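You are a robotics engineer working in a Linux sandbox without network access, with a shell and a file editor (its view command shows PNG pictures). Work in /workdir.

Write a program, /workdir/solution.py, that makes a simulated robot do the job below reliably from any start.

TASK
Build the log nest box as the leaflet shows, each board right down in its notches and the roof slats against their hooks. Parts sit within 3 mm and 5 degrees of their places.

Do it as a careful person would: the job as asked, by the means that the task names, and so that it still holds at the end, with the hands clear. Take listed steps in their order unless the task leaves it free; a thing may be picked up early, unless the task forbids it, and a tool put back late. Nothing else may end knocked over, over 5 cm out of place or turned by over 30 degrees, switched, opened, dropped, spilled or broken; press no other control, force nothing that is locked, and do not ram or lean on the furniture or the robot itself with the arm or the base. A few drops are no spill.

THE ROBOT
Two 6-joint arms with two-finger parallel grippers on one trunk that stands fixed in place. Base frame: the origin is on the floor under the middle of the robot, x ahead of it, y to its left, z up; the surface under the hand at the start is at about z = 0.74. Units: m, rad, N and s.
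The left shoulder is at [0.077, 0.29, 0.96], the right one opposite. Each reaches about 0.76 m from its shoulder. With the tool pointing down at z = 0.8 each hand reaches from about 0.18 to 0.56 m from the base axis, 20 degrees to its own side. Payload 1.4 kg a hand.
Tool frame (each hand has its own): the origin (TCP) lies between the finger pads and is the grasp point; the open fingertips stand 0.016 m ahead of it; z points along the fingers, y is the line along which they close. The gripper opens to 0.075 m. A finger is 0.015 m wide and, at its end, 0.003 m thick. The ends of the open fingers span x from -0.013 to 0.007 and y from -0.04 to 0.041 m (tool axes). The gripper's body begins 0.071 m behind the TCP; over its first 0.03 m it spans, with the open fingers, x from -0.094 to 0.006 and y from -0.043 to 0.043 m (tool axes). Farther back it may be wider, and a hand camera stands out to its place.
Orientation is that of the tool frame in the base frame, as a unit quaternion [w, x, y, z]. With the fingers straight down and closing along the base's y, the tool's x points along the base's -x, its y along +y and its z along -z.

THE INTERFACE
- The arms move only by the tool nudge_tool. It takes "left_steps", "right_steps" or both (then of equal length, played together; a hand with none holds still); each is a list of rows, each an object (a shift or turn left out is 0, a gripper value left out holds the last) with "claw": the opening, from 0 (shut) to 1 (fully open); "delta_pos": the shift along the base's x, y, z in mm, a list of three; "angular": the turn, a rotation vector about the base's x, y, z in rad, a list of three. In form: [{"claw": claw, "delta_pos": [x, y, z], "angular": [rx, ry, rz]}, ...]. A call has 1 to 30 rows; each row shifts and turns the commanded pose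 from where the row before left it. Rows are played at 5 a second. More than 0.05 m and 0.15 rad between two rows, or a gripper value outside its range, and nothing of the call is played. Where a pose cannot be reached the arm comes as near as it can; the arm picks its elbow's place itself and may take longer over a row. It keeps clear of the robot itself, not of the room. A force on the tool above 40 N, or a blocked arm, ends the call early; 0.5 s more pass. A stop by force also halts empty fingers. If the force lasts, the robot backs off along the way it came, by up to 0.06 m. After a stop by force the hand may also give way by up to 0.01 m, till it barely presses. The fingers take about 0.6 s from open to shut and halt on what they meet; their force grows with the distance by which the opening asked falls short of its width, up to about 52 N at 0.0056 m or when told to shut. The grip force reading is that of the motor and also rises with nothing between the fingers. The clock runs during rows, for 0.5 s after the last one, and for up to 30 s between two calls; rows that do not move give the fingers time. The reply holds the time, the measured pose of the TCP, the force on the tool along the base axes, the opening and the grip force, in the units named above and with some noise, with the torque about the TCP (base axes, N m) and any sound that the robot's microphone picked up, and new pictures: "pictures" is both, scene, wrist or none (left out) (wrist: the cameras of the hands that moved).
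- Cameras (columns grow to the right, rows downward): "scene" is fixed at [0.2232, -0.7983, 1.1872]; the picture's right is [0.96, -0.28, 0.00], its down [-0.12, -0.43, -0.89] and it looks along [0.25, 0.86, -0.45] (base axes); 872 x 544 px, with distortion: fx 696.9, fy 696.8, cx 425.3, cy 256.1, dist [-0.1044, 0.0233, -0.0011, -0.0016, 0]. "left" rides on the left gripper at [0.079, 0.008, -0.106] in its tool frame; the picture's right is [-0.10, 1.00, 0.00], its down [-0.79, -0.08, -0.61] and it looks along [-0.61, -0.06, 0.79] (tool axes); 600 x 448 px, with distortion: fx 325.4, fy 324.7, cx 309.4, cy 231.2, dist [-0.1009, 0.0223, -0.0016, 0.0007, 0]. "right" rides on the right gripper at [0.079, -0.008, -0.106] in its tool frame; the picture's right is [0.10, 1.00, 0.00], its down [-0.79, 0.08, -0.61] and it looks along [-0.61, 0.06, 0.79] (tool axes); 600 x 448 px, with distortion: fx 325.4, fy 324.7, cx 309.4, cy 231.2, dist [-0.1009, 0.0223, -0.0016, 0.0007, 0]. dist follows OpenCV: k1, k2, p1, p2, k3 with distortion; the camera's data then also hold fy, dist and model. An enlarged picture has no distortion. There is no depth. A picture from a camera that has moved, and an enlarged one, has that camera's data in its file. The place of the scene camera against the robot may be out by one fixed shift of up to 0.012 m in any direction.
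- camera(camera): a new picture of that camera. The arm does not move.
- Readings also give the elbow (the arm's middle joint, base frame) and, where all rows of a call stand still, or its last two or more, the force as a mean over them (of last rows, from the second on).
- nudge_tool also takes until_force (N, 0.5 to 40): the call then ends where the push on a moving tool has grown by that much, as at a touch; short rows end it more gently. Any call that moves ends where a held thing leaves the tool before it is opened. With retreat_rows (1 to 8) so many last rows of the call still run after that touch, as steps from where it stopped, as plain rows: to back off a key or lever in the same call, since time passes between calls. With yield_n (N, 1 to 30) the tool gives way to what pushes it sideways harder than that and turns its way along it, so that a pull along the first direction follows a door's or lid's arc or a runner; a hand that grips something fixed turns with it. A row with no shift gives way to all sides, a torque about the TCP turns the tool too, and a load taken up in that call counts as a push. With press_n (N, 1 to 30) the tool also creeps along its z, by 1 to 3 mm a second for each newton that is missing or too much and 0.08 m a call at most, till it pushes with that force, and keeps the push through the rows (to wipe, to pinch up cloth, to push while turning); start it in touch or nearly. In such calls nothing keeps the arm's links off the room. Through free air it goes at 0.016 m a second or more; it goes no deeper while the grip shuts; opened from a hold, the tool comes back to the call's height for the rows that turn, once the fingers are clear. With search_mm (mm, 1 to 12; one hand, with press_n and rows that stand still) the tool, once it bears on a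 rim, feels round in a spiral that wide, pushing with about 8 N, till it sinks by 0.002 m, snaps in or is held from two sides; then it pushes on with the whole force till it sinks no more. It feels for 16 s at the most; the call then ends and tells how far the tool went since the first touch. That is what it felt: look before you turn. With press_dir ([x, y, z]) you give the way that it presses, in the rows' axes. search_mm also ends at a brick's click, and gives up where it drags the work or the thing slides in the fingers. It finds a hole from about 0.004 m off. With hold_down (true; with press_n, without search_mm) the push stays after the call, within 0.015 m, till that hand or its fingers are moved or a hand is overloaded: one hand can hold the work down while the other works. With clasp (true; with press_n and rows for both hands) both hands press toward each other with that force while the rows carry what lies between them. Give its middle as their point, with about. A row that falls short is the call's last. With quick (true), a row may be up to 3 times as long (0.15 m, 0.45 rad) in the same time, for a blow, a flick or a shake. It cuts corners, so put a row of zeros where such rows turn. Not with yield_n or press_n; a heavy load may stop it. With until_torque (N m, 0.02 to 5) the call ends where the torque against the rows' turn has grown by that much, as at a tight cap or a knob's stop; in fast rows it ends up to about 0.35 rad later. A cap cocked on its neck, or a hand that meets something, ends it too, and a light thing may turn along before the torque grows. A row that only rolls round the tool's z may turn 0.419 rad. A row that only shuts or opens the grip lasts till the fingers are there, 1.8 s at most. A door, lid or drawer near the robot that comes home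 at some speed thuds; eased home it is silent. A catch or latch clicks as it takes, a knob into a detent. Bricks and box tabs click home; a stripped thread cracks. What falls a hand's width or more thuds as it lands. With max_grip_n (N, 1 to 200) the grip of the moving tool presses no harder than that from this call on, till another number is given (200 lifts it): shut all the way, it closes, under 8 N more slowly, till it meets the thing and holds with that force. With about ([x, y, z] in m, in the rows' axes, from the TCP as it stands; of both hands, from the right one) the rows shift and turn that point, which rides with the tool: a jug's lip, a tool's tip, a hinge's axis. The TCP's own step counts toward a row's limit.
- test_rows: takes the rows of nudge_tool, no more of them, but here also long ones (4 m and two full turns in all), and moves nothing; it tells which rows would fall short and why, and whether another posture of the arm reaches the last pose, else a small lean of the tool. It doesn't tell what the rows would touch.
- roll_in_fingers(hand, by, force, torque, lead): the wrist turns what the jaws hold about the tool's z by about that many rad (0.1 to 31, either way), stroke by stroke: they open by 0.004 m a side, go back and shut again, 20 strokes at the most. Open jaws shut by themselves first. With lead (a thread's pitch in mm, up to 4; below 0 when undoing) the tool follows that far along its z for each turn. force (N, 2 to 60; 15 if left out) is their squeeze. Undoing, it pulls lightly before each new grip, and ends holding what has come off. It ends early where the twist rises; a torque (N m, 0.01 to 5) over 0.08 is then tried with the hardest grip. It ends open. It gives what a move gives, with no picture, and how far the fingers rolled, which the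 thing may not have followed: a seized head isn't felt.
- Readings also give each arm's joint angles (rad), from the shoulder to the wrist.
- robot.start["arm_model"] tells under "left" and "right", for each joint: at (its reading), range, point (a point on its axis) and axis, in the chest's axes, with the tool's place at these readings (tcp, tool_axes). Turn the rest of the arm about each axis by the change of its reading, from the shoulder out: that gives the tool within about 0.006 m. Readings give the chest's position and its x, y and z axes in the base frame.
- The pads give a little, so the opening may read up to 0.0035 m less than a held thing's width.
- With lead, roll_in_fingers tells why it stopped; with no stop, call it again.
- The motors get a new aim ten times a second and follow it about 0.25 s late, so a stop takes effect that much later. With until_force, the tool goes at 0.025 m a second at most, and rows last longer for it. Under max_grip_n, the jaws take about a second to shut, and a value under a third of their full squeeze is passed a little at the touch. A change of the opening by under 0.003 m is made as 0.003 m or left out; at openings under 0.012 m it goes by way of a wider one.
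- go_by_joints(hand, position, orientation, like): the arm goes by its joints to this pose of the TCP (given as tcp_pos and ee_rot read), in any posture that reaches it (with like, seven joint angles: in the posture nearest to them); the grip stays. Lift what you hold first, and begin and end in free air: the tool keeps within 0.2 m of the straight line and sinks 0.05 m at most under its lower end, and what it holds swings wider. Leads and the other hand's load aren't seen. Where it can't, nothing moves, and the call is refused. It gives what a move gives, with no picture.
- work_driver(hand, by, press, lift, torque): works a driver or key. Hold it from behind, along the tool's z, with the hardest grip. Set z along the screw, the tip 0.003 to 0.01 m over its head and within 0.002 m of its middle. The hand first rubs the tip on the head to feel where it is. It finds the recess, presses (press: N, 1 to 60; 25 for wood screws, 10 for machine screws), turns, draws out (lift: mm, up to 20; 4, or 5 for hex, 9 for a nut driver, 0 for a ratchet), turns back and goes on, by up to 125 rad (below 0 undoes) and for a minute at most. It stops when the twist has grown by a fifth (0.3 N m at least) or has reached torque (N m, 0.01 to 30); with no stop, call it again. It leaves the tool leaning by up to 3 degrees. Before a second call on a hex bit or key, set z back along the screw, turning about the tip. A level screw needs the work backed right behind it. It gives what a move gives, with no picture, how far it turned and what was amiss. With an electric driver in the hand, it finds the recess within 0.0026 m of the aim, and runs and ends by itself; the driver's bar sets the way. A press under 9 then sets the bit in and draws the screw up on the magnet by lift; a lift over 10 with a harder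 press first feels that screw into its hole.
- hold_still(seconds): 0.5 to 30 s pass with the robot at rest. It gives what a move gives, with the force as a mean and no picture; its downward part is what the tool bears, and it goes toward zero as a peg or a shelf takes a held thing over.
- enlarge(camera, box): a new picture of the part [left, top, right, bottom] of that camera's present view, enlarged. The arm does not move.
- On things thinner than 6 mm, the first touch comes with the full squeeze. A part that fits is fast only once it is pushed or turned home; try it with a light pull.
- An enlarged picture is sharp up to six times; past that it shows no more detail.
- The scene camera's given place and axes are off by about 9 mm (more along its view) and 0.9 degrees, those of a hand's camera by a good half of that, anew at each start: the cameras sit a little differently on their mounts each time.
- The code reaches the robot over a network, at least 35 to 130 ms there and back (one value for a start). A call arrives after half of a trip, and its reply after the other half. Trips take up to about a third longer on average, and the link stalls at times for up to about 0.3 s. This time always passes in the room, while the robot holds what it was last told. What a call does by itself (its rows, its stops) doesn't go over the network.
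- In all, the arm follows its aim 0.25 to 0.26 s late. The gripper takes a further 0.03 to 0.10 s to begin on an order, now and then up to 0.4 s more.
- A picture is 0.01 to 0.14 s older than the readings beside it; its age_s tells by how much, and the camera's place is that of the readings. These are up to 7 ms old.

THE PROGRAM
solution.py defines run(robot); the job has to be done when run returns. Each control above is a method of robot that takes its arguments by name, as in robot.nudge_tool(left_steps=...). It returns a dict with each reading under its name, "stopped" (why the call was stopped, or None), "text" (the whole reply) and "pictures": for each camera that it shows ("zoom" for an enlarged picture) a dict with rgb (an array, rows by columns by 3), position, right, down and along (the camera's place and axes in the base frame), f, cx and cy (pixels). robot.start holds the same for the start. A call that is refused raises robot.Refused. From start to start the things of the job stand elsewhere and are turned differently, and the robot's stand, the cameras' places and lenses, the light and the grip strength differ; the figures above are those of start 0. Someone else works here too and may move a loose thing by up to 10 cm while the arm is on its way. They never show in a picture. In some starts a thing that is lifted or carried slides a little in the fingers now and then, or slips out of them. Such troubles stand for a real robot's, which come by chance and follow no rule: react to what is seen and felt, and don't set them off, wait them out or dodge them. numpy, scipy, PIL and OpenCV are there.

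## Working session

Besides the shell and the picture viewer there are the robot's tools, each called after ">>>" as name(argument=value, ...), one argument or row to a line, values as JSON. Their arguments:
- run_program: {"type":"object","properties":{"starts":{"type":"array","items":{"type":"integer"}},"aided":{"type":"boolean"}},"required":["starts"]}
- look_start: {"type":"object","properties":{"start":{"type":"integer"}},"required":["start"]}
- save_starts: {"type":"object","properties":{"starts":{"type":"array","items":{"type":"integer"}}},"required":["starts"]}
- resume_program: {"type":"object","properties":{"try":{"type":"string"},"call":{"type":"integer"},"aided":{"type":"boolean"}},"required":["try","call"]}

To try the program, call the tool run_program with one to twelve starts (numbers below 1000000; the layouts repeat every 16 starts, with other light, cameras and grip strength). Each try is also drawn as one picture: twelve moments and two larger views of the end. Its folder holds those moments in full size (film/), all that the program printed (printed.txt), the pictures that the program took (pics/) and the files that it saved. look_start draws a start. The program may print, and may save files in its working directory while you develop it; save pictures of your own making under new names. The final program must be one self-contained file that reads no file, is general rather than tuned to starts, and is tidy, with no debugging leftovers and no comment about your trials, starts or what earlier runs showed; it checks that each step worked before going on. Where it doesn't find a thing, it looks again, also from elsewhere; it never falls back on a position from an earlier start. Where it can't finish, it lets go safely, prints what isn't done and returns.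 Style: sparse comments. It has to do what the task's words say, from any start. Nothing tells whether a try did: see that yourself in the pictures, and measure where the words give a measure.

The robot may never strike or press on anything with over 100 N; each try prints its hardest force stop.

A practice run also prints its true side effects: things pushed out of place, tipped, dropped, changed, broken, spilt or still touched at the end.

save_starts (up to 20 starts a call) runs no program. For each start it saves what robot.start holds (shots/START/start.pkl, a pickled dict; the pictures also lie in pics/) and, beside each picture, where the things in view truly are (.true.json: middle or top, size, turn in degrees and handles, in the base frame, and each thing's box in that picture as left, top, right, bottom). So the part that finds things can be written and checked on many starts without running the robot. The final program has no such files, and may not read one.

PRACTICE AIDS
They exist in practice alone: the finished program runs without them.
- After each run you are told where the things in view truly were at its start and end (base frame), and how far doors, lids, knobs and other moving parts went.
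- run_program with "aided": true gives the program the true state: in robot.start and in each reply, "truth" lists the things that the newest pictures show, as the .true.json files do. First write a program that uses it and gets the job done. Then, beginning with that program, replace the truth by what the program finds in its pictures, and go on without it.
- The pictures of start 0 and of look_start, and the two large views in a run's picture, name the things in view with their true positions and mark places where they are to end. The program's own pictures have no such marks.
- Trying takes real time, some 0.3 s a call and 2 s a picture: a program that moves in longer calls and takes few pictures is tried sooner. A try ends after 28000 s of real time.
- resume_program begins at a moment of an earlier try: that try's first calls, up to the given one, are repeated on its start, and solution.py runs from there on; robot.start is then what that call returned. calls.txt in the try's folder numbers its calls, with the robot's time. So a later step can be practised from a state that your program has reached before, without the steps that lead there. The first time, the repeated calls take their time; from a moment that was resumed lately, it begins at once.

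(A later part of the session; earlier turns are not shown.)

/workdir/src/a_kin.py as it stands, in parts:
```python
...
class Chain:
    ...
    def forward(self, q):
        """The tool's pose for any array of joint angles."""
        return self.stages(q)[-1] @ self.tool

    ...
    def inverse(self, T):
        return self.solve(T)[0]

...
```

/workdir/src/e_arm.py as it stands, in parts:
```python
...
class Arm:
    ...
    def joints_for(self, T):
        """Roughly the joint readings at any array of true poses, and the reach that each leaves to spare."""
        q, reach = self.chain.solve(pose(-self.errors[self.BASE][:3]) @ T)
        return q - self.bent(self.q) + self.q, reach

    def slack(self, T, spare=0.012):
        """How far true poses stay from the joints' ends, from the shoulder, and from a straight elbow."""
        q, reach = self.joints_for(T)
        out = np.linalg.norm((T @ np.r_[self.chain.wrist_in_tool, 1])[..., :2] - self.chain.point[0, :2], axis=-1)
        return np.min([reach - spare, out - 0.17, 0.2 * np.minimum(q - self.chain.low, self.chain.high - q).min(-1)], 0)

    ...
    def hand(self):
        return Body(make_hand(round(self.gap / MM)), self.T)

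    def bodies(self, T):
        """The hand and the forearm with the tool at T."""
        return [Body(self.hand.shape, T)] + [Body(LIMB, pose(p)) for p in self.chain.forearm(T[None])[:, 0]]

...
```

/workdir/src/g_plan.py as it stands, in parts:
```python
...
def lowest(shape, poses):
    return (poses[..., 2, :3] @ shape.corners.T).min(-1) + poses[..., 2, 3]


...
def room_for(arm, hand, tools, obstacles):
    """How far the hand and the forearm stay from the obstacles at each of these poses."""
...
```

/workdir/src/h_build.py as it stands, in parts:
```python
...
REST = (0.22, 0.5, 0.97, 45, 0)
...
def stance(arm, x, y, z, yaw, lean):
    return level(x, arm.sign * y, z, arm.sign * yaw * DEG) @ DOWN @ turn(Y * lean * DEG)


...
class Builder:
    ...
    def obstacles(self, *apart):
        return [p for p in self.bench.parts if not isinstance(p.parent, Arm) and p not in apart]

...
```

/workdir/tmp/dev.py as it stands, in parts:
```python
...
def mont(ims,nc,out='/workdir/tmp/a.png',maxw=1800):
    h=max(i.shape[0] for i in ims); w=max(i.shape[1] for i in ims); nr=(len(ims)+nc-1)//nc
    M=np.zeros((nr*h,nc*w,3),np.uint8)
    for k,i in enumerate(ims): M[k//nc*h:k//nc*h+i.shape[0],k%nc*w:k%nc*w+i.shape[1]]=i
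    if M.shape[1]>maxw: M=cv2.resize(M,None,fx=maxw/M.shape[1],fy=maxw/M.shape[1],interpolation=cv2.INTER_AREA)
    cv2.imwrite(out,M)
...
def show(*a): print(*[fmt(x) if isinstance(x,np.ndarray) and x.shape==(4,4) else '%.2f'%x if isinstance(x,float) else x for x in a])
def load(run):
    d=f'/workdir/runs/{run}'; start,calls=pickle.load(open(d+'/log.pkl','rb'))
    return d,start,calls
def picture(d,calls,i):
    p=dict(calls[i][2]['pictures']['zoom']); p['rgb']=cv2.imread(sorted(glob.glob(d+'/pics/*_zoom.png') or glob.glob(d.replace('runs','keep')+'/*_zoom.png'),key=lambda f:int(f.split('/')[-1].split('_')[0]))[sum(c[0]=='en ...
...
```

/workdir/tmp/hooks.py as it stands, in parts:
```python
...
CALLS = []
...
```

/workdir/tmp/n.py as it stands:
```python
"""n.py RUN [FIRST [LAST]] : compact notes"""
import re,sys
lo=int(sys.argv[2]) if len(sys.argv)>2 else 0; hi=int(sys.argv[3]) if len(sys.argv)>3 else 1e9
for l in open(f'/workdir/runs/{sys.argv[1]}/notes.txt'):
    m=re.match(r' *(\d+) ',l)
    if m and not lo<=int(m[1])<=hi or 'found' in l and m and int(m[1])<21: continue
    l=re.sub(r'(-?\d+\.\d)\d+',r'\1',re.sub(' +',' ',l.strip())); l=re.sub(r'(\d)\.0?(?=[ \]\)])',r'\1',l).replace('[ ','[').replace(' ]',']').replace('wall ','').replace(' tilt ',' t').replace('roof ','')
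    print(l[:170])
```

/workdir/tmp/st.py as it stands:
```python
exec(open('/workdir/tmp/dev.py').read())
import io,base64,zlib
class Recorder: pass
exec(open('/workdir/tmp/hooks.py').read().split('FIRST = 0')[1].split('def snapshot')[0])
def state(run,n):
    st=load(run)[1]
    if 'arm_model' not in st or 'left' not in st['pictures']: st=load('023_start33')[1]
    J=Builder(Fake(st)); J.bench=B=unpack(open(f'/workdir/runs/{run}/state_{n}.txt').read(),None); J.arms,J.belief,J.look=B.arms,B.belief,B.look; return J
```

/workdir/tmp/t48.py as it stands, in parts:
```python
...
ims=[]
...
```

```bash
cd /workdir && python tmp/n.py 026_start46 150
```

```text
152 entry True True off [1.2 -1.5 30.8]
154 down [0.5 -0.3 0.1] [-0.1 0.2 -0] play [-0.1 -1]
154 square [0.7 -1.3 -0]
158 placed [-0.3 -0.9 0.3] [-0.3 0 -0.2] 0 (494 46 749.7 | 90.4 t0.1)
158 choose board 4 0.8
160 take left board (371 401.2 769.8 | -179.7 t0.1) tool (349.3 401 781.4 | -179.8 t30) moved [-0 -0 0]
163 gap 11.2 [0.5 0.2 -0] [0.4 0 -0]
168 entry True True off [0.8 -0 29]
170 down [0.6 -0.3 0.2] [-0.3 -0 0.1] play [0.5 1]
170 square [-0.4 1.4 -0]
174 placed [0 0.8 0.6] [0.4 0.2 0.2] 0 (494.3 46.2 749.7 | 90.4 t0.2)
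174 choose gable 5 0.6
177 take right gable (545.4 -299.2 749.8 | -179.7 t0.1) tool (514.4 -299.4 785.5 | -179.7 t19.9) moved [0.2 0.1 -0]
180 gap 11.2 [0.1 -0.5 0.7] [0 0.1 0.1]
185 entry True True off [-2.1 1.3 19.8]
187 down [-0.2 0.5 0.4] [-0 0.1 -0] play [-0.7 0.4]
187 square [-0.6 0.9 0]
191 placed [-0.4 -0 1.2] [-0 -0 -0.1] 0 (494.5 46.3 749.7 | 90.3 t0.2)
191 choose gable 5 8.3
193 take right gable (377.7 -300.2 749.9 | -179.6 t0.2) tool (349.3 -300.4 785.8 | -179.6 t10.2) moved [-0 -0 -0]
195 gap 10.9 [1.6 -0.5 0.8] [0 0.4 0.2]
203 set down (370.6 -75 750.5 | 0.1 t0.4) (370 -75 750 | 0 t0)
203 choose gable 5 8.3
206 take left gable (370.7 -75 750.2 | 0.1 t0.3) tool (342.2 -75.1 786 | -180 t10.3) moved [0 0.1 -0.3]
209 gap 11.2 [-0.6 0.5 0.8] [0 -0.2 0]
217 set down (321.3 226 750.6 | -79.7 t0.3) (320 225 750 | -80 t0)
217 choose gable 5 3.9
219 take left gable (321.4 225.9 750.4 | -79.7 t0.1) tool (324.6 208.5 783.5 | -79.7 t30.1) moved [-0 -0.1 -0.2]
221 gap 10.9 [-2 0.9 1.7] [0 -0 -0.1]
226 entry True True off [-1 -0.6 31.2]
228 down [-0.7 -0.5 4.7] [0 1.4 -0] play [-1 0.3]
230 down [-0.7 -0.6 5.2] [-0.3 1.3 -0.1] play [-1 0.2]
232 down [-0.8 -0.2 5.3] [-0.3 1.3 -0.2] play [-1.1 0.2]
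234 down [-0.6 -0 5.9] [-0.4 1 -0] play [-0.9 0.2]
236 down [-0.7 -0.4 5.2] [-0.4 1.3 0] play [-1 0.2]
238 down [-1.4 1.3 13.2] [-0.4 2.6 -0.4] play [-1.3 0.2]
240 down [-0.6 -0.6 5.8] [-0.5 1.2 -0] play [-1.1 0.2]
242 down [-0.6 -0.3 5.4] [-0.4 1.2 0] play [-0.9 0.2]
244 down [-1.3 1.8 14.1] [-0.6 1.9 -0.2] play [-1.3 0.2]
246 down [-1.1 1.4 14.4] [-0.5 1.8 -0.4] play [-1.5 0.2]
248 down [-0.8 -0.4 5.5] [-0.2 1.3 0] play [-1.6 0.2]
249 TROUBLE the gable would not go down
256 set down (322.4 219.7 754.8 | 100 t1.7) (320 225 750 | 100 t0)
256 choose gable 5 8.8
258 take left gable (322.4 219.7 754.3 | 100 t2) tool (325.4 203.5 788 | -79.9 t32) moved [-0.1 0.2 -0.3]
261 gap 10.9 [-0.6 -0.4 -0.4] [0.2 0.4 -0.2]
266 entry True True off [-1.4 0.2 25.1]
268 down [-1.4 -0.2 12.5] [-0.1 1.8 0] play [-1.3 0.3]
270 down [-1 -0.6 12.4] [-0.4 1.7 -0] play [-1.5 0.3]
272 down [-0.7 -0.6 12] [-0.2 1.8 -0] play [-1.5 0.4]
274 down [-3.6 -0.6 13.4] [-0.7 2 -0] play [-1.1 0.4]
276 down [-0.9 1.3 13.6] [-0.3 1.6 -0.4] play [-1.6 0.3]
278 down [-0.6 2.1 12.7] [0.6 2.5 -0.1] play [-1.6 0.4]
280 down [-0.2 -0.8 4.5] [-0.6 1.1 -0.1] play [-1.8 0.3]
282 down [-0.4 -0.4 4.5] [-0 1.2 -0.2] play [-1.7 0.3]
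284 down [-0.6 -0.5 4.2] [-0.4 1.1 -0] play [-1.9 0.3]
286 down [-0.8 -0.6 4.3] [-0.4 1.2 -0.2] play [-1.8 0.2]
288 down [-0.8 -0.6 4.7] [-0.6 0.9 -0.1] play [-1.7 0.2]
289 TROUBLE the gable would not go down
296 set down (320.4 243.7 751.9 | -99.7 t0.2) (320 250 750 | -100 t0)
296 choose gable 5 12.9
298 take left gable (320.7 243.6 751.1 | -99.7 t0.2) tool (325.6 271.5 787.1 | 80.3 t10) moved [0.3 -0.1 -0.7]
301 gap 11.2 [1.2 0.6 0.7] [0.1 0 0.3]
309 set down (370.2 -79.3 750.8 | -0.3 t0.2) (370 -75 750 | 0 t0)
309 choose gable 5 16.9
311 take left gable (370.4 -79.3 750.6 | -0.3 t0.2) tool (342 -79.1 786.5 | 179.7 t10.1) moved [0.1 -0 -0.3]
314 gap 11.2 [-3.8 -0.2 -2.4] [0.5 -0.4 -0]
322 set down (321.2 246.4 750.4 | -100.1 t0.5) (320 250 750 | -100 t0)
322 choose gable 5 12.9
324 take left gable (321.2 246.4 750.3 | -100.1 t0.4) tool (326.2 274 786.4 | 80 t9.7) moved [-0 0 -0.1]
327 gap 11.2 [2 -0.1 0.6] [0.1 -0.1 -0]
335 set down (369.7 -80.2 750.7 | 0.2 t0.2) (370 -75 750 | 0 t0)
335 choose gable 5 17.0
337 take left gable (369.8 -80.2 750.5 | 0.1 t0.2) tool (341.4 -80.2 786.4 | -179.9 t10.2) moved [0 -0 -0.1]
340 gap 11.2 [-1.8 1.3 -0.5] [0.3 -0.5 0]
348 set down (322.1 245.7 750.7 | -99.6 t0.4) (320 250 750 | -100 t0)
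348 choose gable 5 12.9
350 take left gable (322.1 245.6 750.5 | -99.6 t0.5) tool (326.9 273.3 786.7 | 80.4 t9.6) moved [-0 -0.1 -0.2]
353 gap 10.9 [2.6 -0.8 0.9] [0 -0.3 -0.4]
361 set down (320.6 244.9 750.5 | -99.9 t0.7) (320 250 750 | -100 t0)
361 choose gable 5 12.9
363 take left gable (320.6 244.7 750.3 | -99.9 t0.5) tool (325.7 272.3 786.5 | 80.2 t9.6) moved [-0 -0 -0.3]
366 gap 10.9 [1.3 0.6 -0.2] [-0.2 -0 0.2]
374 set down (320.4 243.8 750.8 | -100.2 t0.5) (320 250 750 | -100 t0)
374 choose gable 5 12.9
376 take left gable (320.5 243.7 750.6 | -100.1 t0.3) tool (325.7 271.7 786.6 | 79.9 t10.2) moved [-0 -0 -0.1]
379 gap 11.2 [1.6 -0 1.1] [0 -0.2 0.3]
387 set down (320.3 244.7 751 | -100.1 t0.3) (320 250 750 | -100 t0)
387 choose gable 5 5.0
389 take left gable (320.4 244.5 750.9 | -100 t0.1) tool (326.2 277.3 784 | -100 t30) moved [-0 -0.1 -0.1]
392 gap 10.9 [-0.8 0.9 -0] [-0 0.1 -0]
393 TROUBLE no clear way for the left hand
400 set down (319.9 220.9 750.9 | 100.1 t0.3) (320 225 750 | 100 t0)
```

```bash
cd /workdir && cat > tmp/tr.py <<'E'
"""tr.py RUN NAME CALLS... : truth of things near the floor, in floor axes"""
exec(open('/workdir/tmp/dev.py').read())
d,start,calls=load(sys.argv[1])
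for i in map(int,sys.argv[3:]):
    j=i-1
    while 'truth' not in calls[j][2] or not calls[j][2]['truth']: j-=1
    tr=calls[j][2]['truth']; fl=[t for t in tr if 'floor' in t['name']]
    print(i,j,[(t['name'][:9],np.round((np.array(t['centre'])-(fl[0]['centre'] if fl else 0))*1000).astype(int).tolist(),{k:v for k,v in t.items() if k in('turn','turned','tilt','yaw','size')}) for t in tr if sys.argv[2] in t['name']], 'F',[calls[j-1][2].get(s+'_force') for s in ('left','right')])
E
python tmp/tr.py 026_start46 gable 226 228 230 238 268 280 282 288; python - <<'E'
exec(open('/workdir/tmp/dev.py').read())
d,start,calls=load('026_start46'); print(calls[227][2]['truth'][0]); print(calls[226][2]['text'][:1500])
E
```

```text
226 225 [('entrance ', [52, -3, 158], {'size': [0.161, 0.012, 0.063], 'yaw': -90.0, 'tilt': 4}), ('plain gab', [-52, 0, 129], {'size': [0.161, 0.012, 0.063], 'yaw': 90.0, 'tilt': 0})] F [[-2.7, 0.6, -1.0], [0.0, -0.3, -0.4]]
228 227 [('entrance ', [53, -4, 132], {'size': [0.161, 0.012, 0.063], 'yaw': -90.0, 'tilt': 3}), ('plain gab', [-51, -2, 130], {'size': [0.161, 0.012, 0.063], 'yaw': 90.0, 'tilt': 0})] F [[-1.9, 1.6, 3.7], [0.9, 0.0, -0.5]]
230 229 [('entrance ', [53, -4, 132], {'size': [0.161, 0.012, 0.063], 'yaw': -90.0, 'tilt': 3}), ('plain gab', [-51, -2, 130], {'size': [0.161, 0.012, 0.063], 'yaw': 90.0, 'tilt': 0})] F [[-6.3, 2.2, 1.8], [0.0, -0.3, 0.2]]
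238 237 [('entrance ', [50, -4, 140], {'size': [0.161, 0.012, 0.063], 'yaw': -90.0, 'tilt': 1}), ('plain gab', [-52, -3, 130], {'size': [0.161, 0.012, 0.063], 'yaw': 91.0, 'tilt': 0})] F [[5.6, 0.0, 7.0], [0.9, 0.5, -0.4]]
268 267 [('entrance ', [53, -3, 139], {'size': [0.161, 0.012, 0.063], 'yaw': -89.0, 'tilt': 1}), ('plain gab', [-52, -2, 130], {'size': [0.161, 0.012, 0.063], 'yaw': 91.0, 'tilt': 0})] F [[-8.3, 3.9, 3.0], [-0.5, -0.8, -0.7]]
280 279 [('entrance ', [54, -3, 131], {'size': [0.161, 0.012, 0.063], 'yaw': -89.0, 'tilt': 2}), ('plain gab', [-50, -2, 130], {'size': [0.161, 0.012, 0.063], 'yaw': 91.0, 'tilt': 0})] F [[5.4, 0.0, 4.0], [0.2, -0.4, -1.2]]
282 281 [('entrance ', [54, -3, 131], {'size': [0.161, 0.012, 0.063], 'yaw': -89.0, 'tilt': 2}), ('plain gab', [-50, -2, 130], {'size': [0.161, 0.012, 0.063], 'yaw': 91.0, 'tilt': 0})] F [[5.0, -1.7, 2.9], [-0.3, 0.3, -0.1]]
288 287 [('entrance ', [53, -3, 132], {'size': [0.161, 0.012, 0.063], 'yaw': -89.0, 'tilt': 3}), ('plain gab', [-51, -2, 130], {'size': [0.161, 0.012, 0.063], 'yaw': 91.0, 'tilt': 0})] F [[8.5, -1.6, 3.8], [1.1, -1.0, -1.1]]
{'name': 'nest box floor', 'centre': [0.485, 0.046, 0.767], 'size': [0.164, 0.164, 0.035], 'yaw': -89.0, 'tilt': 0, 'foot_top_z': [0.75, 0.785]}
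clock: 335.5
left_tcp_pos: [0.5368, 0.016, 0.8994]
left_ee_rot: [-0.157, -0.683, 0.696, -0.16]
left_force: [-1.9, 1.6, 3.7]
left_torque: [-0.06, -0.03, 0.03]
left_finger_gap: 0.0109
left_grip_force: 55.8
left_joint angles: [0.346, 1.009, 0.0, 0.794, 1.176, 1.147, 1.93]
left_elbow: [0.2889, 0.2179, 1.1009]
right_tcp_pos: [0.2105, -0.5064, 0.9673]
right_ee_rot: [0.005, 0.382, 0.924, -0.019]
right_force: [0.9, 0.0, -0.5]
right_torque: [-0.03, -0.01, 0.0]
right_finger_gap: 0.0269
right_grip_force: 0.1
right_joint angles: [-0.902, 0.079, 0.0, 1.791, 1.246, 1.599, -0.119]
right_elbow: [0.0852, -0.3319, 1.223]
left joints allow a turn about the tool's z of: [0.524, 0.0]
chest position: [-0.0003, -0.0001, 0.9599]
chest axes: [[1.0, 0.0, 0.0001], [0.0, 1.0, 0.0], [-0.0001, 0.0, 1.0]]
```

```bash
cd /workdir && python tmp/n.py 026_start40 20 330 | grep -v "gap\|square" | cut -c1-150
```

```text
20 survey
20 sites 1 (447.1 228.9 749.8 | -70.9 t0.1) 23.1 (447.1 228.9 749.8 | -70.9 t0.1) 23.1
20 choose board 0 0.0
23 take left board (478.3 411.9 769.8 | -166.8 t0) tool (462.4 408.2 782.8 | -166.8 t10) moved [0.2 -0 0]
30 entry True True off [-1 0.8 28.3]
32 down [0.1 -0.1 0.1] [-0.2 0.1 -0] play [0 0]
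35 placed [0.5 -0.2 0] [-0.2 -0 -0.1] 0 (447.3 228.9 749.8 | -70.9 t0.1)
35 choose board 0 0.2
37 take left board (310.8 372.7 769.8 | 13.2 t0.2) tool (297.6 369.6 782.8 | -166.8 t0.2) moved [0 0 -0]
45 entry True True off [-3 0.8 28.8]
47 down [-0 0 -0.1] [-0 -0 -0.2] play [0 0]
50 placed [-0.2 -0 0] [0 0.3 -0.2] 0 (447.5 228.8 749.9 | -70.9 t0)
50 choose board 1 0.0
52 take left board (468.4 455.6 769.8 | -166.8 t0) tool (452.5 451.9 782.8 | -166.8 t10) moved [0.2 -0.1 0]
60 entry True True off [1.7 -1.8 28.1]
62 down [0.4 -0 0.1] [-0 0 -0.3] play [0.3 0.2]
66 placed [-0.2 -0.1 0.4] [-0.2 -0 -0.4] 0 (448.1 228.9 749.8 | -71 t0.1)
66 choose board 1 0.5
68 take left board (300.9 416.5 769.8 | -166.8 t0) tool (287.8 413.4 782.8 | -166.8 t0) moved [0 0 -0]
76 entry True True off [0.2 -0.6 30.4]
78 down [0.2 -0 0.2] [0.3 -0.2 -0] play [-0.1 -0.1]
82 placed [0.1 0.1 0.9] [-0.1 -0.1 -0.4] 0 (448.1 228.9 749.7 | -71 t0.1)
82 choose board 2 0.0
84 take left board (458.4 499.5 769.8 | -166.8 t0.1) tool (442.5 495.7 782.8 | -166.8 t10) moved [-0 -0 0]
91 entry True True off [-0.6 -0.1 26.7]
93 down [0 -0.3 0.3] [-0.2 -0 -0.1] play [0.3 -0]
97 placed [-0.7 0.1 0.8] [-0 0.1 -0] 0 (447.7 228.9 749.7 | -71 t0.1)
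97 choose board 2 0.6
99 take left board (290.7 460.4 769.8 | -166.9 t0) tool (277.5 457.3 782.8 | -166.9 t0) moved [0 0 -0]
106 entry True True off [-0.6 1.8 30.6]
108 down [0.5 0.2 -0.3] [-0 -0 0] play [0.1 0]
111 placed [-0.7 -0.2 -0.3] [0.1 0.2 0.2] 0 (447.8 228.9 749.7 | -71 t0.1)
111 choose board 3 0.0
113 take left board (448.1 543.5 769.8 | -166.8 t0.1) tool (432.2 539.7 782.8 | -166.9 t10) moved [0 0 -0]
121 entry True True off [1 -0 32.3]
123 down [0.6 -0.2 0.3] [0 0 -0] play [0.1 -0.1]
127 placed [0.7 -0 0.4] [-0.1 0 0.4] 0 (448 229 749.7 | -71 t0.1)
127 choose board 3 0.5
129 take left board (280.5 504.3 769.8 | -166.9 t0.1) tool (267.4 501.2 782.8 | -166.9 t0.1) moved [0 -0 0]
137 entry True True off [1.2 0.3 31.7]
139 down [0.2 -0.3 0] [0.1 -0.1 0] play [-0.7 0.1]
143 placed [-0.2 0.1 0.6] [0.1 -0 0.2] 0 (447.9 228.9 749.7 | -71.1 t0.1)
143 choose board 4 0.0
145 take left board (437.9 587.3 769.7 | -166.9 t0.1) tool (422 583.6 782.8 | -166.9 t10) moved [0 -0 0]
153 refind board (498.3 245.5 845.1 | -70.9 t3) 40.5 52.7
153 refind board (429.9 277 888.7 | 19.1 t3.6) 22.8 44.2
153 refind board (431.8 277.3 880.1 | 19 t5.1) 36.4 41.9
153 entry True True off [-0.2 -0.6 15.6]
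155 down [-0.8 0 0.4] [-0.5 -0 0.2] play [0.4 -0.6]
158 placed [0 -0.6 0.4] [-0.3 -0.1 -0.1] 0 (447.8 228.9 749.7 | -71.1 t0.1)
158 choose board 4 0.5
160 take left board (270.1 548.2 769.8 | -166.8 t0.1) tool (256.9 545.1 782.8 | -166.8 t0.1) moved [0 -0 0]
168 entry True True off [0.1 0.2 31.9]
170 down [0.2 -0 2.1] [-0.3 0.7 0.2] play [-0.8 0.4]
174 placed [1.1 0 2.7] [0.2 -1.2 0] 0 (447.7 228.8 749.7 | -71.4 t0.1)
174 inspect [480 185.8 875.4] left (474.4 228.8 969.3 | -82.8 t19.4)
176 again [0 0 2.2] [0.2 -0.8 0.1] 0
176 choose gable 5 6.4
179 take right gable (596.1 -96 749.9 | -166.9 t0.1) tool (565.9 -103.1 785.4 | -166.9 t19.9) moved [-0 -0.1 -0]
189 set down (444.7 99.6 755.4 | 20.4 t0.7) (445 100 750 | 20 t0)
189 choose gable 5 0.6
192 take left gable (445.1 99.7 754.9 | 20.3 t0.3) tool (416.1 88.8 790.5 | -159.9 t19.9) moved [0.1 0.1 -0.7]
197 STOPPED stopped in row 4 (left hand): the held thing left the tool; the commanded pose is now the measured one clock: 293.9 left_tcp_pos: [0.3, 0.
197 lost gable (426 116.5 899.5 | 9.9 t1.5)
197 TROUBLE a gable slipped out of the left hand
197 inspect [425.9 116.5 750] left (393.8 85.6 870.4 | 55.2 t20.2)
199 inspect [420 140 750] left (396.7 108 875.5 | 59.6 t17.9)
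201 inspect [420 0 750] left (391.7 -8.6 869.2 | 30.7 t12.9)
203 refind floor (446.8 231.1 749.7 | -71.2 t0.1) 30.1 90.7
203 refind floor (447.6 228.7 749.7 | -71.4 t0.1) 31.5 93.5
203 inspect [570 140 750] left (520 99.1 876.1 | 31.3 t28.9)
205 inspect [270 140 750] left (259.2 100.1 879.3 | 76.1 t18.7)
207 inspect [420 280 750] right (343.2 204.9 911.8 | -45.5 t35.6)
210 inspect [570 0 750] right (529.6 3.8 877 | -32 t19.7)
212 inspect [270 0 750] left (301 2.6 867.4 | -174.8 t13.5)
215 inspect [570 280 750] left (558.2 336.1 917.4 | -55.1 t24.3)
217 inspect [270 280 750] left (295.5 316.3 869.4 | -123.1 t20.1)
219 inspect [420 -140 750] right (444.9 -160 868.6 | 136.8 t15.8)
222 inspect [570 -140 750] right (570.1 -183.6 874.8 | 86.7 t21.4)
224 inspect [270 -140 750] right (309 -130.9 868.4 | -173.8 t19.7)
226 refind floor (445.6 227.8 749.7 | -75.5 t0.1) 6.5 49.7
226 refind floor (524.5 249.9 749.7 | -68 t0.1) 2.2 25.0
226 inspect [420 420 750] left (419.3 452.7 867.8 | -87.4 t14.3)
229 inspect [570 420 750] left (544.2 450.1 871.9 | -46.7 t17.9)
231 inspect [270 420 750] left (289.7 457 869.8 | -114.4 t18.9)
233 found gable (346 441 750 | 13.1 t0) 16.1 0
233 choose gable 5 0.5
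235 refind gable (346.5 440.8 750.3 | 13.1 t4.7) 37.7 86.7
235 lost gable (346 441.1 750 | 13.1 t0)
235 found gable (520.4 482.7 756.1 | 101.8 t88.5) 2.5 0
235 take left gable (346 441.1 750 | 13.1 t0) tool (368.1 446.2 786 | -166.9 t10) moved [0 0 0]
235 TROUBLE the gable is not where it was
235 inspect [345.9 441 750] left (372.6 429.2 871.5 | 167 t12.9)
237 inspect [420 420 750] left (437.5 443.9 873.6 | -136.9 t13.1)
239 refind gable (529.4 486.2 759.7 | 103 t82.3) 22.8 54.3
239 lost gable (520.6 482.7 756.2 | 101.8 t88.5)
239 inspect [270 420 750] left (297.2 453.8 867.9 | -124.1 t19.7)
241 inspect [420 280 750] left (402.6 337 872.3 | -74.2 t27)
243 inspect [270 280 750] left (270.9 324.1 870.6 | -87.8 t20)
245 inspect [570 420 750] left (544.2 446.6 870.3 | -43.7 t16.6)
247 inspect [570 280 750] left (551.3 358.7 878.5 | -61.1 t35.3)
249 inspect [420 140 750] left (412.2 105.8 875.2 | 85 t15.9)
252 inspect [270 140 750] left (289 90.2 870.4 | 111.8 t24.3)
254 inspect [570 140 750] left (537.4 104.1 877.1 | 54.5 t22)
256 inspect [420 0 750] left (404.6 -22.9 871.8 | 21.4 t12)
258 refind floor (448.1 228.4 749.7 | -71.7 t0.1) 35 110.1
258 refind floor (448.1 228.4 749.7 | -71.7 t0.1) 34.9 109.7
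258 inspect [270 0 750] left (247.8 -35.2 875.1 | 23.6 t18.6)
260 inspect [570 0 750] left (512.9 10.1 879.6 | 31 t25.9)
262 inspect [420 -140 750] left (378.2 -140.5 871.1 | 1.2 t18.9)
264 inspect [270 -140 750] right (284.2 -119.8 868.1 | -119.9 t12.2)
268 inspect [570 -140 750] right (548.2 -112.7 874.7 | -47.2 t17.4)
270 inspect [420 -280 750] right (409.9 -251.6 868.8 | -81.7 t14.9)
272 inspect [270 -280 750] right (271 -262.6 867.8 | -86.8 t8.7)
274 inspect [570 -280 750] right (549.8 -256.8 874 | -59.3 t15.5)
276 inspect [420 -420 750] right (420.8 -382.3 873.5 | -99.4 t18.8)
278 inspect [270 -420 750] right (288.9 -400.3 868.6 | -137.2 t13.6)
280 inspect [570 -420 750] right (558.2 -382.1 879.2 | -79.4 t19.7)
282 choose gable 5 4.0
286 take left gable (431.7 -134 749.9 | -166.8 t0.1) tool (448.8 -130 783.1 | 13.2 t30.1) moved [0 -0 -0]
295 entry True True off [0.7 -1.2 28.8]
297 down [-0.5 -0.5 4.3] [-0.8 -0.8 0] play [0.2 -0.3]
299 down [-0.3 -0.4 4.1] [-0.6 -0.1 0] play [0.2 -0.4]
301 down [-0.2 -0.5 3.2] [-0.5 -0.5 -0.1] play [-0.1 -0.4]
303 down [-0.2 -0.3 3] [-1 -0.2 0] play [-0.1 -0.6]
305 down [-0.3 -0.1 3.2] [-0.9 0.4 -0] play [-0.2 -0.7]
307 down [-0.2 -0.1 3.4] [-1 0.5 -0.1] play [-0.1 -0.8]
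309 down [-0.2 -0.1 4] [-1.3 0.8 0] play [-0.1 -0.8]
311 down [-0.2 -0.1 3.9] [-1.1 0.8 -0] play [-0 -0.8]
313 down [-0.1 -0.3 3.9] [-1.1 0.8 -0] play [-0 -0.8]
315 down [-0.1 -0.1 3.8] [-1.1 0.8 -0] play [0 -0.8]
317 down [-0.1 -0.1 4] [-1 1.1 -0] play [0.1 -0.8]
318 TROUBLE the gable would not go down
320 refind board (463.9 178.6 865.8 | 19 t7.3) 35.6 45.4
322 entry True True off [1 -1.7 28.8]
324 down [-2.7 -2.4 8.3] [-0.7 1 -0.1] play [-0.1 -0.2]
326 down [-1.6 1.1 -1.2] [-0.2 0.5 -0.2] play [-0.2 -0.3]
330 placed [0.7 -0.2 -0.7] [0.2 -0.9 -0] 0 (447.4 230.7 749.7 | -71.1 t0.1)
330 choose board 4 0.7
```

```bash
cd /workdir && cat > tmp/pic.py <<'E'
"""pic.py RUN NCOL SCALE CALLS... : the raw pictures taken just before these call numbers"""
exec(open('/workdir/tmp/dev.py').read())
d,start,calls=load(sys.argv[1]); ims=[]
for i in map(int,sys.argv[4:]):
    j=i-1
    while calls[j][0]!='enlarge': j-=1
    im=cv2.resize((255*(picture(d,calls,j)['rgb'][...,::-1]/255.)**.75).astype(np.uint8),None,fx=float(sys.argv[3]),fy=float(sys.argv[3]),interpolation=cv2.INTER_CUBIC)
    cv2.putText(im,str(j+1),(5,20),0,.7,(0,0,255),2); ims.append(im)
mont(ims,int(sys.argv[2]))
E
python tmp/pic.py 026_start40 3 1 199 201 203 207 297 317; python tmp/tr.py 026_start40 gable 199 297 303 317 326 330;  python tmp/tr.py 026_start40 board 174 297 330 | cut -c1-1200
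```

```text
199 198 [('entrance ', [-19, -362, 14], {'size': [0.161, 0.012, 0.063], 'yaw': 13.0, 'tilt': 0}), ('plain gab', [-49, -111, 10], {'size': [0.161, 0.012, 0.063], 'yaw': 17.0, 'tilt': 45})] F [[-3.1, 4.3, -0.5], [0.3, -0.1, -0.4]]
297 296 [('entrance ', [48, 19, 132], {'size': [0.161, 0.012, 0.063], 'yaw': -71.0, 'tilt': 3}), ('plain gab', [-49, -111, 10], {'size': [0.161, 0.012, 0.063], 'yaw': 17.0, 'tilt': 45})] F [[-1.1, 0.3, 5.9], [0.8, 0.0, 0.7]]
303 302 [('entrance ', [46, 20, 132], {'size': [0.161, 0.012, 0.063], 'yaw': -72.0, 'tilt': 3}), ('plain gab', [-49, -110, 9], {'size': [0.161, 0.012, 0.063], 'yaw': 17.0, 'tilt': 45})] F [[0.4, 0.0, 4.4], [2.3, -1.0, -0.7]]
317 316 [('entrance ', [46, 20, 133], {'size': [0.161, 0.012, 0.063], 'yaw': -72.0, 'tilt': 4}), ('plain gab', [-49, -111, 9], {'size': [0.161, 0.012, 0.063], 'yaw': 17.0, 'tilt': 46})] F [[-0.3, -1.5, 2.9], [0.6, -1.6, 0.7]]
326 325 [('entrance ', [-52, -16, 130], {'size': [0.161, 0.012, 0.063], 'yaw': -71.0, 'tilt': 0}), ('plain gab', [-49, -111, 9], {'size': [0.161, 0.012, 0.063], 'yaw': 17.0, 'tilt': 46})] F [[-1.2, 0.0, 1.8], [1.2, -0.6, 0.0]]
330 329 [('entrance ', [-50, -16, 129], {'size': [0.161, 0.012, 0.063], 'yaw': -72.0, 'tilt': 0}), ('plain gab', [-49, -111, 9], {'size': [0.161, 0.012, 0.063], 'yaw': 17.0, 'tilt': 46})] F [[0.6, -0.7, -1.3], [1.3, -0.7, -0.4]]
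174 173 [('notched w', [16, -49, 18], {'size': [0.144, 0.012, 0.04], 'yaw': 19.0, 'tilt': 0}), ('notched w', [-17, 50, 18], {'size': [0.144, 0.012, 0.04], 'yaw': 19.0, 'tilt': 0}), ('notched w', [-50, -17, 38], {'size': [0.144, 0.012, 0.04], 'yaw': -71.0, 'tilt': 0}), ('notched w', [48, 17, 38], {'size': [0.144, 0.012, 0.04], 'yaw': -72.0, 'tilt': 0}), ('notched w', [15, -49, 58], {'size': [0.144, 0.012, 0.04], 'yaw': 18.0, 'tilt': 0}), ('notched w', [-17, 49, 58], {'size': [0.144, 0.012, 0.04], 'yaw': 18.0, 'tilt': 0}), ('notched w', [-50, -17, 78], {'size': [0.144, 0.012, 0.04], 'yaw': -72.0, 'tilt': 0}), ('notched w', [48, 16, 78], {'size': [0.144, 0.012, 0.04], 'yaw': -72.0, 'tilt': 0}), ('notched w', [15, -49, 98], {'size': [0.144, 0.012, 0.04], 'yaw': 18.0, 'tilt': 0}), ('notched w', [-17, 49, 98], {'size': [0.144, 0.012, 0.04], 'yaw': 18.0, 'tilt': 0})] F [[1.4, 0.5, -1.4], [-0.2, -0.1, -0.1]]
297 296 [('notched w', [16, -49, 18], {'size': [0.144, 0.012, 0.04], 'yaw': 19.0, 'tilt': 0}), ('notched w', [-17, 50, 18], {'size': [0.144, 0.012, 0.04], 'yaw': 19.0, 'tilt': 0}), ('notched w', [-50, -16, 38], {'size': [0.144, 0.012, 0.04], 'yaw': -71.0, 'tilt': 0}), ('notched w', [49, 17, 38], {'size': [0.144, 0.012, 0.04], 'yaw': -72.0, 'tilt': 0}), ('notched w', [16, -49, 58], {'size': [0.144, 0.012, 0.04], 'yaw': 18.0, 'tilt': 0}), ('notched w', [-17, 49, 58], {'size': [0.144, 0.012, 0.04], 'yaw': 18.0, 'tilt': 0}), ('notched w', [-50, -16, 78], {'size': [0.144, 0.012, 0.04], 'yaw': -71.0, 'tilt': 0}), ('notched w', [49, 17, 78], {'size': [0.144, 0.012, 0.04], 'yaw': -71.0, 'tilt': 1}), ('notched w', [16, -48, 99], {'size': [0.144, 0.012, 0.04], 'yaw': 19.0, 'tilt': 1}), ('notched w', [-17, 50, 98], {'size': [0.144, 0.012, 0.04], 'yaw': 19.0, 'tilt': 0})] F [[-1.1, 0.3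, 5.9], [0.8, 0.0, 0.7]]
330 329 [('notched w', [16, -50, 18], {'size': [0.144, 0.012, 0.04], 'yaw': 19.0, 'tilt': 0}), ('notched w', [-17, 49, 18], {'size': [0.144, 0.012, 0.04], 'yaw': 19.0, 'tilt': 0}), ('notched w', [-50, -17, 38], {'size': [0.144, 0.012, 0.04], 'yaw': -71.0, 'tilt': 0}), ('notched w', [48, 17, 38], {'size': [0.144, 0.012, 0.04], 'yaw': -71.0, 'tilt': 0}), ('notched w', [15, -49, 58], {'size': [0.144, 0.012, 0.04], 'yaw': 19.0, 'tilt': 0}), ('notched w', [-18, 49, 58], {'size': [0.144, 0.012, 0.04], 'yaw': 19.0, 'tilt': 0}), ('notched w', [-51, -16, 78], {'size': [0.144, 0.012, 0.04], 'yaw': -71.0, 'tilt': 0}), ('notched w', [48, 17, 78], {'size': [0.144, 0.012, 0.04], 'yaw': -71.0, 'tilt': 0}), ('notched w', [15, -49, 98], {'size': [0.144, 0.012, 0.04], 'yaw': 18.0, 'tilt': 0}), ('notched w', [-18, 50, 98], {'size': [0.144, 0.012, 0.04], 'yaw': 18.0, 'tilt': 0})] F [[0.6, -0.7, -1.3], [1.3, -0.7, -0.4]]
```

View /workdir/tmp/a.png

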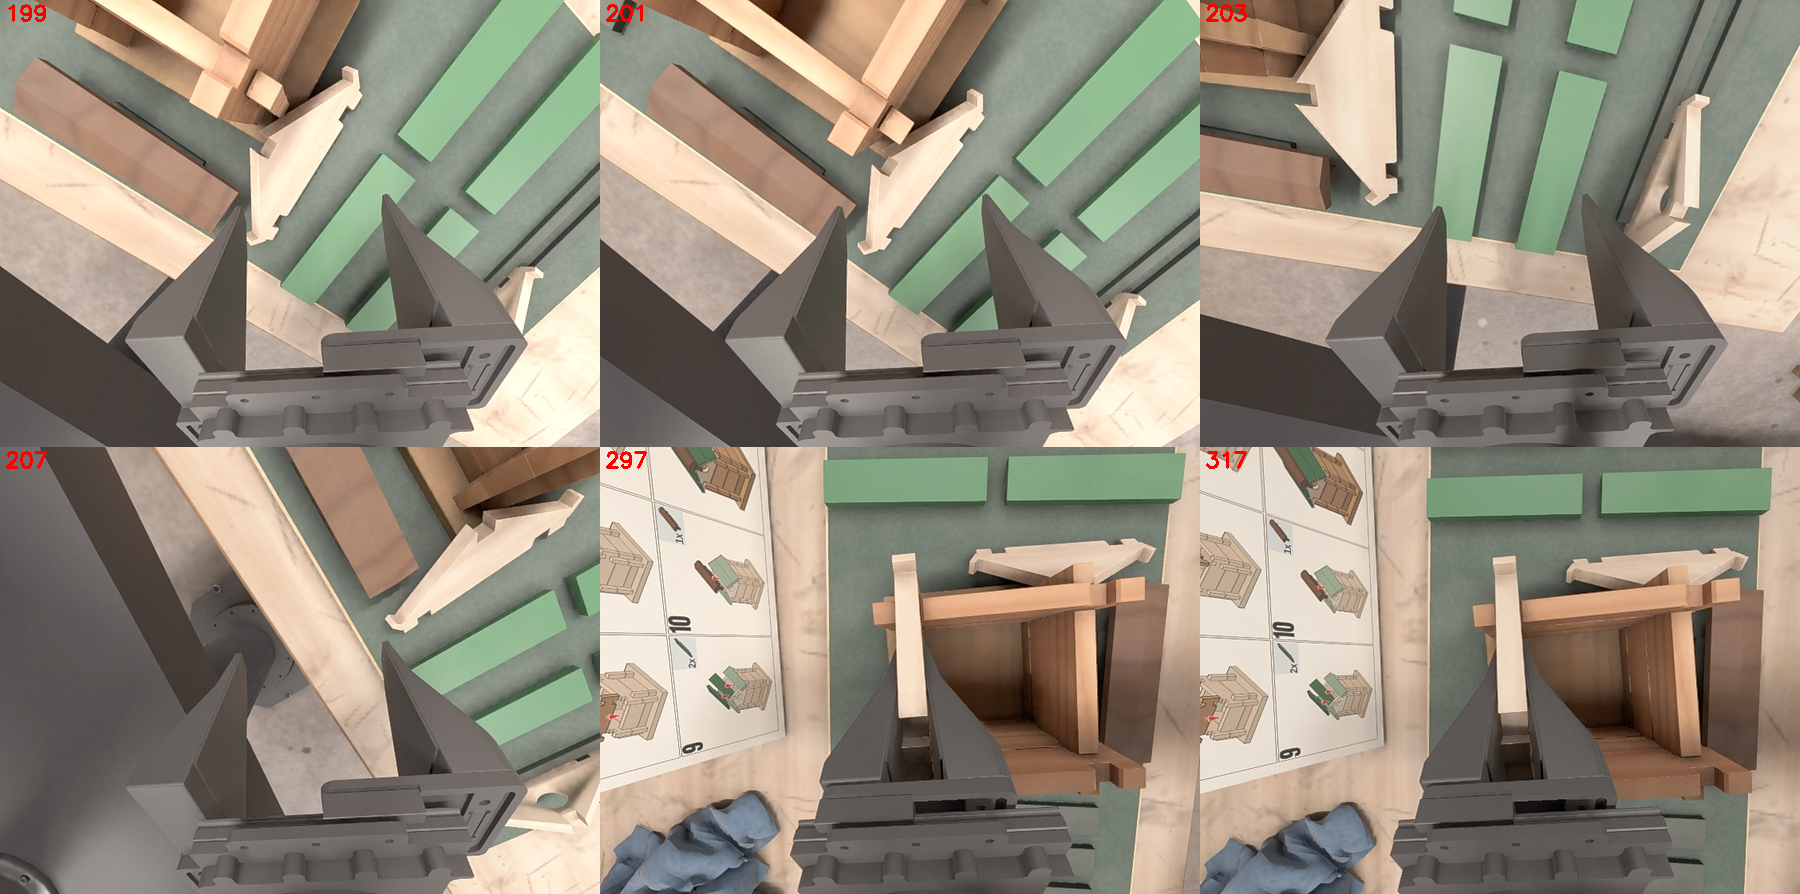

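```bash
cd /workdir && export OMP_NUM_THREADS=1 && cat > tmp/t54.py <<'E'
exec(open('/workdir/tmp/st.py').read())
J=state('026_start47',84); arm=J.arms[0]
show(arm.T,arm.q,arm.chain.low,arm.chain.high,arm.slack(arm.T[None],0.002),arm.joints_for(arm.T))
for away in (raised,backed):
    for way in (.03,.06,.1): T=away(arm.T,way); show(away.__name__,way,arm.slack(T[None],.002),arm.joints_for(T)[0])
other=J.arms[1]; obs=J.obstacles()+other.bodies(other.T)
show(room_for(arm,arm.hand.shape,arm.T[None],obs)*1000,lowest(arm.hand.shape,arm.T))
for b in obs: 
    r=room_for(arm,arm.hand.shape,arm.T[None],[b])[0]
    if r<.025: show(b.shape.name,b.T,r*1000)
show(arm.chain.inverse(arm.T), arm.chain.forward(arm.chain.inverse(arm.T)))
E
python tmp/t54.py; grep -h "no clear" runs/02[3-6]*/notes.txt -B3 | grep -v "^ 84" | cut -c1-200 | head -30
```

```text
(527.2 17.6 861.4 | 101.1 tilt 19.4) [ 0.55  1.08  0.63  1.15  1.31 -0.82] [-2.58 -1.54  0.03 -1.54  0.03 -2.06] [3.02 2.06 3.05 1.54 3.11 2.06] [0.01] (array([ 0.55,  1.06,  0.66,  1.13,  1.32, -0.81]), np.float64(0.011835693542719183))
raised 0.03 [0.] [ 0.55  1.12  0.42  1.31  1.32 -0.82]
raised 0.06 [-0.01] [ 0.55  1.16  0.23  1.46  1.32 -0.82]
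raised 0.10 [-0.03] [ 0.55  1.09  0.23  1.53  1.32 -0.82]
backed 0.03 [0.01] [ 0.54  1.03  0.6   1.22  1.32 -0.83]
backed 0.06 [0.] [ 0.52  1.03  0.48  1.35  1.32 -0.84]
backed 0.10 [-0.01] [ 0.5   1.08  0.23  1.55  1.31 -0.87]
[18.38] 0.84
wall board (526.4 28.5 805.9 | -78.9 tilt 0.5) 18.38
[ 0.52  1.29  0.24  1.39  1.31 -0.83] (522.5 20.3 859.8 | 101.1 tilt 19.4)
354 TROUBLE the ridge would not go down
361 set down (442.3 -174.3 750.0 | -19.8 tilt 0.0) (445.0 -175.0 750.0 | -20.0 tilt 0.0)
361 choose ridge 8 2.20
361 TROUBLE no clear way for the left hand
361 choose ridge 8 2.20
361 TROUBLE no clear way for the left hand
--
254   gap 37.00 [-1.99 -0.82 -0.69] [ 0.01 -0.17  0.01]
262 set down (319.4 -173.6 753.3 | -40.1 tilt 0.4) (320.0 -175.0 754.0 | -40.0 tilt 0.0)
262 choose roof slat 6 0.92
263 TROUBLE no clear way for the left hand
--
387 choose gable 5 5.05
389 take left gable (320.4 244.5 750.9 | -100.0 tilt 0.1) tool (326.2 277.3 784.0 | -100.0 tilt 30.0) moved [-0.07 -0.1  -0.1 ]
392   gap 10.90 [-0.88  0.96 -0.02] [-0.08  0.11 -0.07]
393 TROUBLE no clear way for the left hand
--
 80   square [ 1.15  0.65 -0.  ]
```

```bash
cd /workdir && python tmp/n.py 026_start43 20 | grep -v "gap\|square\|take\|choose" | cut -c1-130 | awk '/STOPPED|TROUBLE|lost|found|refind|again|set down/{print} /down \[/{n++; if(n<3||n%4==0)print} /entry/{n=0}' | grep -v "down \[[-0-9. ]* -\?[01]\(\.[0-9]\)\?\] " | head -90
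```

```text
20 lost gable (734.3 -381.7 752.3 | -6.1 t1.6)
32 down [1 0.3 4.4] [-0.1 -0.5 -0] play [0 0]
34 down [1 -0 4.4] [-0 -0.4 -0] play [0 0]
38 down [0.9 0 5.1] [0 -0.1 -0.2] play [0 0]
81 again [-0.1 -0 1.8] [0.6 -1.7 0] 0
151 STOPPED stopped in row 4 (left hand): the held thing left the tool; the commanded pose is now the measured one clock: 226.2 le
151 lost board (416.7 253.9 813.3 | -6.5 t0)
151 TROUBLE a board slipped out of the left hand
153 found board (407.8 255.9 769.8 | 173.3 t0) 41.6 0
191 refind board (438.6 -60.4 849.5 | -119.5 t3.4) 116.7 154.0
191 down [3.3 -0.4 7.3] [-0.5 -1.7 1] play [0.9 0.2]
193 down [3.5 -0.5 7.8] [-0.1 -1.5 0.3] play [1.2 0]
197 down [3 -0.7 6.5] [-0.4 -1.9 0.3] play [1.2 -0.1]
205 down [4 -0.8 6] [-0.3 -2 0.4] play [1.5 -0.2]
212 TROUBLE the board would not go down
218 down [0.7 0 4.2] [-0.2 -0.9 -0.1] play [-0.5 -0]
220 down [1 -0 4.2] [-0.1 -0.2 -0.3] play [-0.3 -0.1]
224 down [-0.9 0.3 3.5] [-0.2 -0.2 -0] play [-0.5 -0.1]
232 refind board (440 -60.2 844.7 | -119.7 t1.1) 42.9 46.9
232 again [0.4 -0.1 2.5] [-0.1 0.4 -0] 0
244 down [5.2 -0.4 10.4] [-0.5 -0.3 0] play [-0.1 0.1]
262 down [-0 -0.1 17.5] [-0.6 -1.1 -0] play [-0.6 -0.7]
264 down [0.9 -0.4 17.1] [-1 -1.2 -0] play [-0.5 -0.7]
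268 down [0.6 -0.1 17.2] [-1.4 -2 0] play [-0.7 -0.5]
276 down [0.2 -0.4 17.2] [-1.3 -1.6 -0] play [-1 -0.6]
283 TROUBLE the gable would not go down
287 refind board (510.7 -39.6 865.8 | -29.2 t4.8) 48.1 55.7
289 down [1 -4 35.2] [-1.6 -4.6 0.1] play [-0.2 -0.1]
291 down [-1.8 0 24.2] [-1 -0.4 0.1] play [-0.1 -0.2]
295 down [-1.7 0.3 23.7] [-0.8 -0.2 0.1] play [-0.2 -0.1]
303 down [-0.6 -0.4 21.7] [-0.3 -0.4 0] play [-0.5 -0.6]
310 TROUBLE the gable would not go down
312 refind board (513.1 -40.9 865.7 | -28.6 t0.8) 48.2 56.1
316 down [-3.4 0.3 13.6] [-0 -0.3 0.8] play [1.1 -1.6]
318 down [-4 0.3 12.7] [0.2 0.7 0.2] play [1.2 -1.5]
322 down [-3.1 -0.2 11.6] [0.2 0.5 0] play [0.8 -1.2]
330 down [-2.6 -0.2 11.6] [0.4 0.7 -0.2] play [-0.2 -0.9]
337 TROUBLE the gable would not go down
343 down [5.5 -4.6 26.8] [-1.4 -3.7 0] play [-0.6 -0.9]
345 down [4.2 -4 27.2] [-1 -3.5 -0] play [-0.6 -1]
349 down [-1.1 -3.5 22.1] [-1 -1.3 0] play [-0.4 -0.9]
357 down [-1.2 -2 23.3] [-0.9 -1.2 -0] play [-0.1 -0.8]
363 refind board (462 -131.2 865.5 | -28.7 t4.4) 84.6 104.2
364 TROUBLE the gable would not go down
371 refind gable (367.1 103.9 758.8 | -63.1 t9.7) 89.7 95.3
371 set down (367.1 103.9 758.8 | -63.1 t9.7) (370 100 750 | -60 t0)
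380 refind board (464 -128.4 864.4 | -29.5 t0.9) 45.4 46.1
382 down [-1.3 -0.5 9.3] [0.1 -0.7 0.1] play [0.1 -0.9]
432 again [-0.9 -0.6 0.6] [-0.1 -0 0] 0
468 STOPPED stopped in row 4 (right hand): the held thing left the tool; the commanded pose is now the measured one clock: 716.7 l
468 lost slat (354.3 -308.1 797.5 | -6.7 t0.7)
468 TROUBLE a slat slipped out of the right hand
470 found slat (348.1 -307.8 754 | -7.5 t0) 49.3 0
483 set down (396.8 -224.2 753.3 | -39.9 t0.5) (395 -225 754 | -40 t0)
502 again [-1.7 -1.1 1.4] [-0.8 0.2 0.1] 0
```

```bash
cd /workdir && export OMP_NUM_THREADS=1 && cp -r src tmp/src_026 && python - <<'E'
exec(open('/workdir/tmp/st.py').read())
import os
for r in sorted(os.listdir('runs')):
    try: d,s,c=load(r)
    except Exception as e: continue
    z=[x for x in c if x[0]=='enlarge' and list(x[1]['box'][:2])!=[0,0]] if c and isinstance(c[0],tuple) else []
    if z: print(r,z[0][1],{k:(v if k!='rgb' else v.shape) for k,v in z[0][2]['pictures']['zoom'].items()}); break
J=state('026_start47',84)
for arm in J.arms:
    for R in [REST,(0.25,0.48,1.0,-65,-15),(0.25,0.5,1.0,-65,-15),(0.27,0.5,0.98,-65,-15),(0.25,0.5,1.03,-65,-15),(0.27,0.5,1.0,-60,-20)]:
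        T=stance(arm,*R); show(arm.side,R,arm.slack(T[None])*1000,arm.joints_for(T)[0],(T@arm.camera.local)[:3,3])
E
```

```text
019_start0 {'camera': 'left', 'box': [161, 267, 464, 448]} {'position': array([0.38, 0.14, 0.92]), 'right': array([1.  , 0.01, 0.02]), 'down': array([-0.02, -0.29,  0.96]), 'along': array([ 0.02, -0.96, -0.29]), 'f': 601.7, 'cx': 294.2, 'cy': -25.4, 'age_s': 0.034}
left (0.22, 0.5, 0.97, 45, 0) [59.92] [-0.92  0.05  1.79  1.24  1.57 -0.16] [0.16 0.45 1.08]
left (0.25, 0.48, 1.0, -65, -15) [11.88] [-0.81 -0.07  1.77  1.48  1.33 -1.97] [0.21 0.58 1.08]
left (0.25, 0.5, 1.0, -65, -15) [6.58] [-0.86 -0.01  1.71  1.49  1.34 -2.03] [0.21 0.6  1.08]
left (0.27, 0.5, 0.98, -65, -15) [17.92] [-0.8   0.03  1.74  1.4   1.33 -1.97] [0.23 0.6  1.06]
left (0.25, 0.5, 1.03, -65, -15) [-14.32] [-0.86  0.01  1.57  1.61  1.34 -2.03] [0.21 0.6  1.11]
left (0.27, 0.5, 1.0, -60, -20) [7.95] [-0.85  0.06  1.64  1.5   1.25 -1.94] [0.22 0.6  1.07]
right (0.22, 0.5, 0.97, 45, 0) [39.32] [-0.91  0.1   1.78  1.34  1.56 -0.01] [ 0.15 -0.45  1.07]
right (0.25, 0.48, 1.0, -65, -15) [-5.15] [-0.79 -0.02  1.76  1.56  1.31 -1.82] [ 0.22 -0.58  1.08]
right (0.25, 0.5, 1.0, -65, -15) [-7.82] [-0.85  0.04  1.7   1.57  1.32 -1.88] [ 0.22 -0.6   1.08]
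right (0.27, 0.5, 0.98, -65, -15) [9.93] [-0.8   0.08  1.73  1.49  1.31 -1.83] [ 0.24 -0.6   1.06]
right (0.25, 0.5, 1.03, -65, -15) [-32.09] [-0.85  0.06  1.56  1.7   1.32 -1.88] [ 0.22 -0.6   1.11]
right (0.27, 0.5, 1.0, -60, -20) [-9.42] [-0.85  0.11  1.63  1.58  1.23 -1.8 ] [ 0.22 -0.6   1.07]
```

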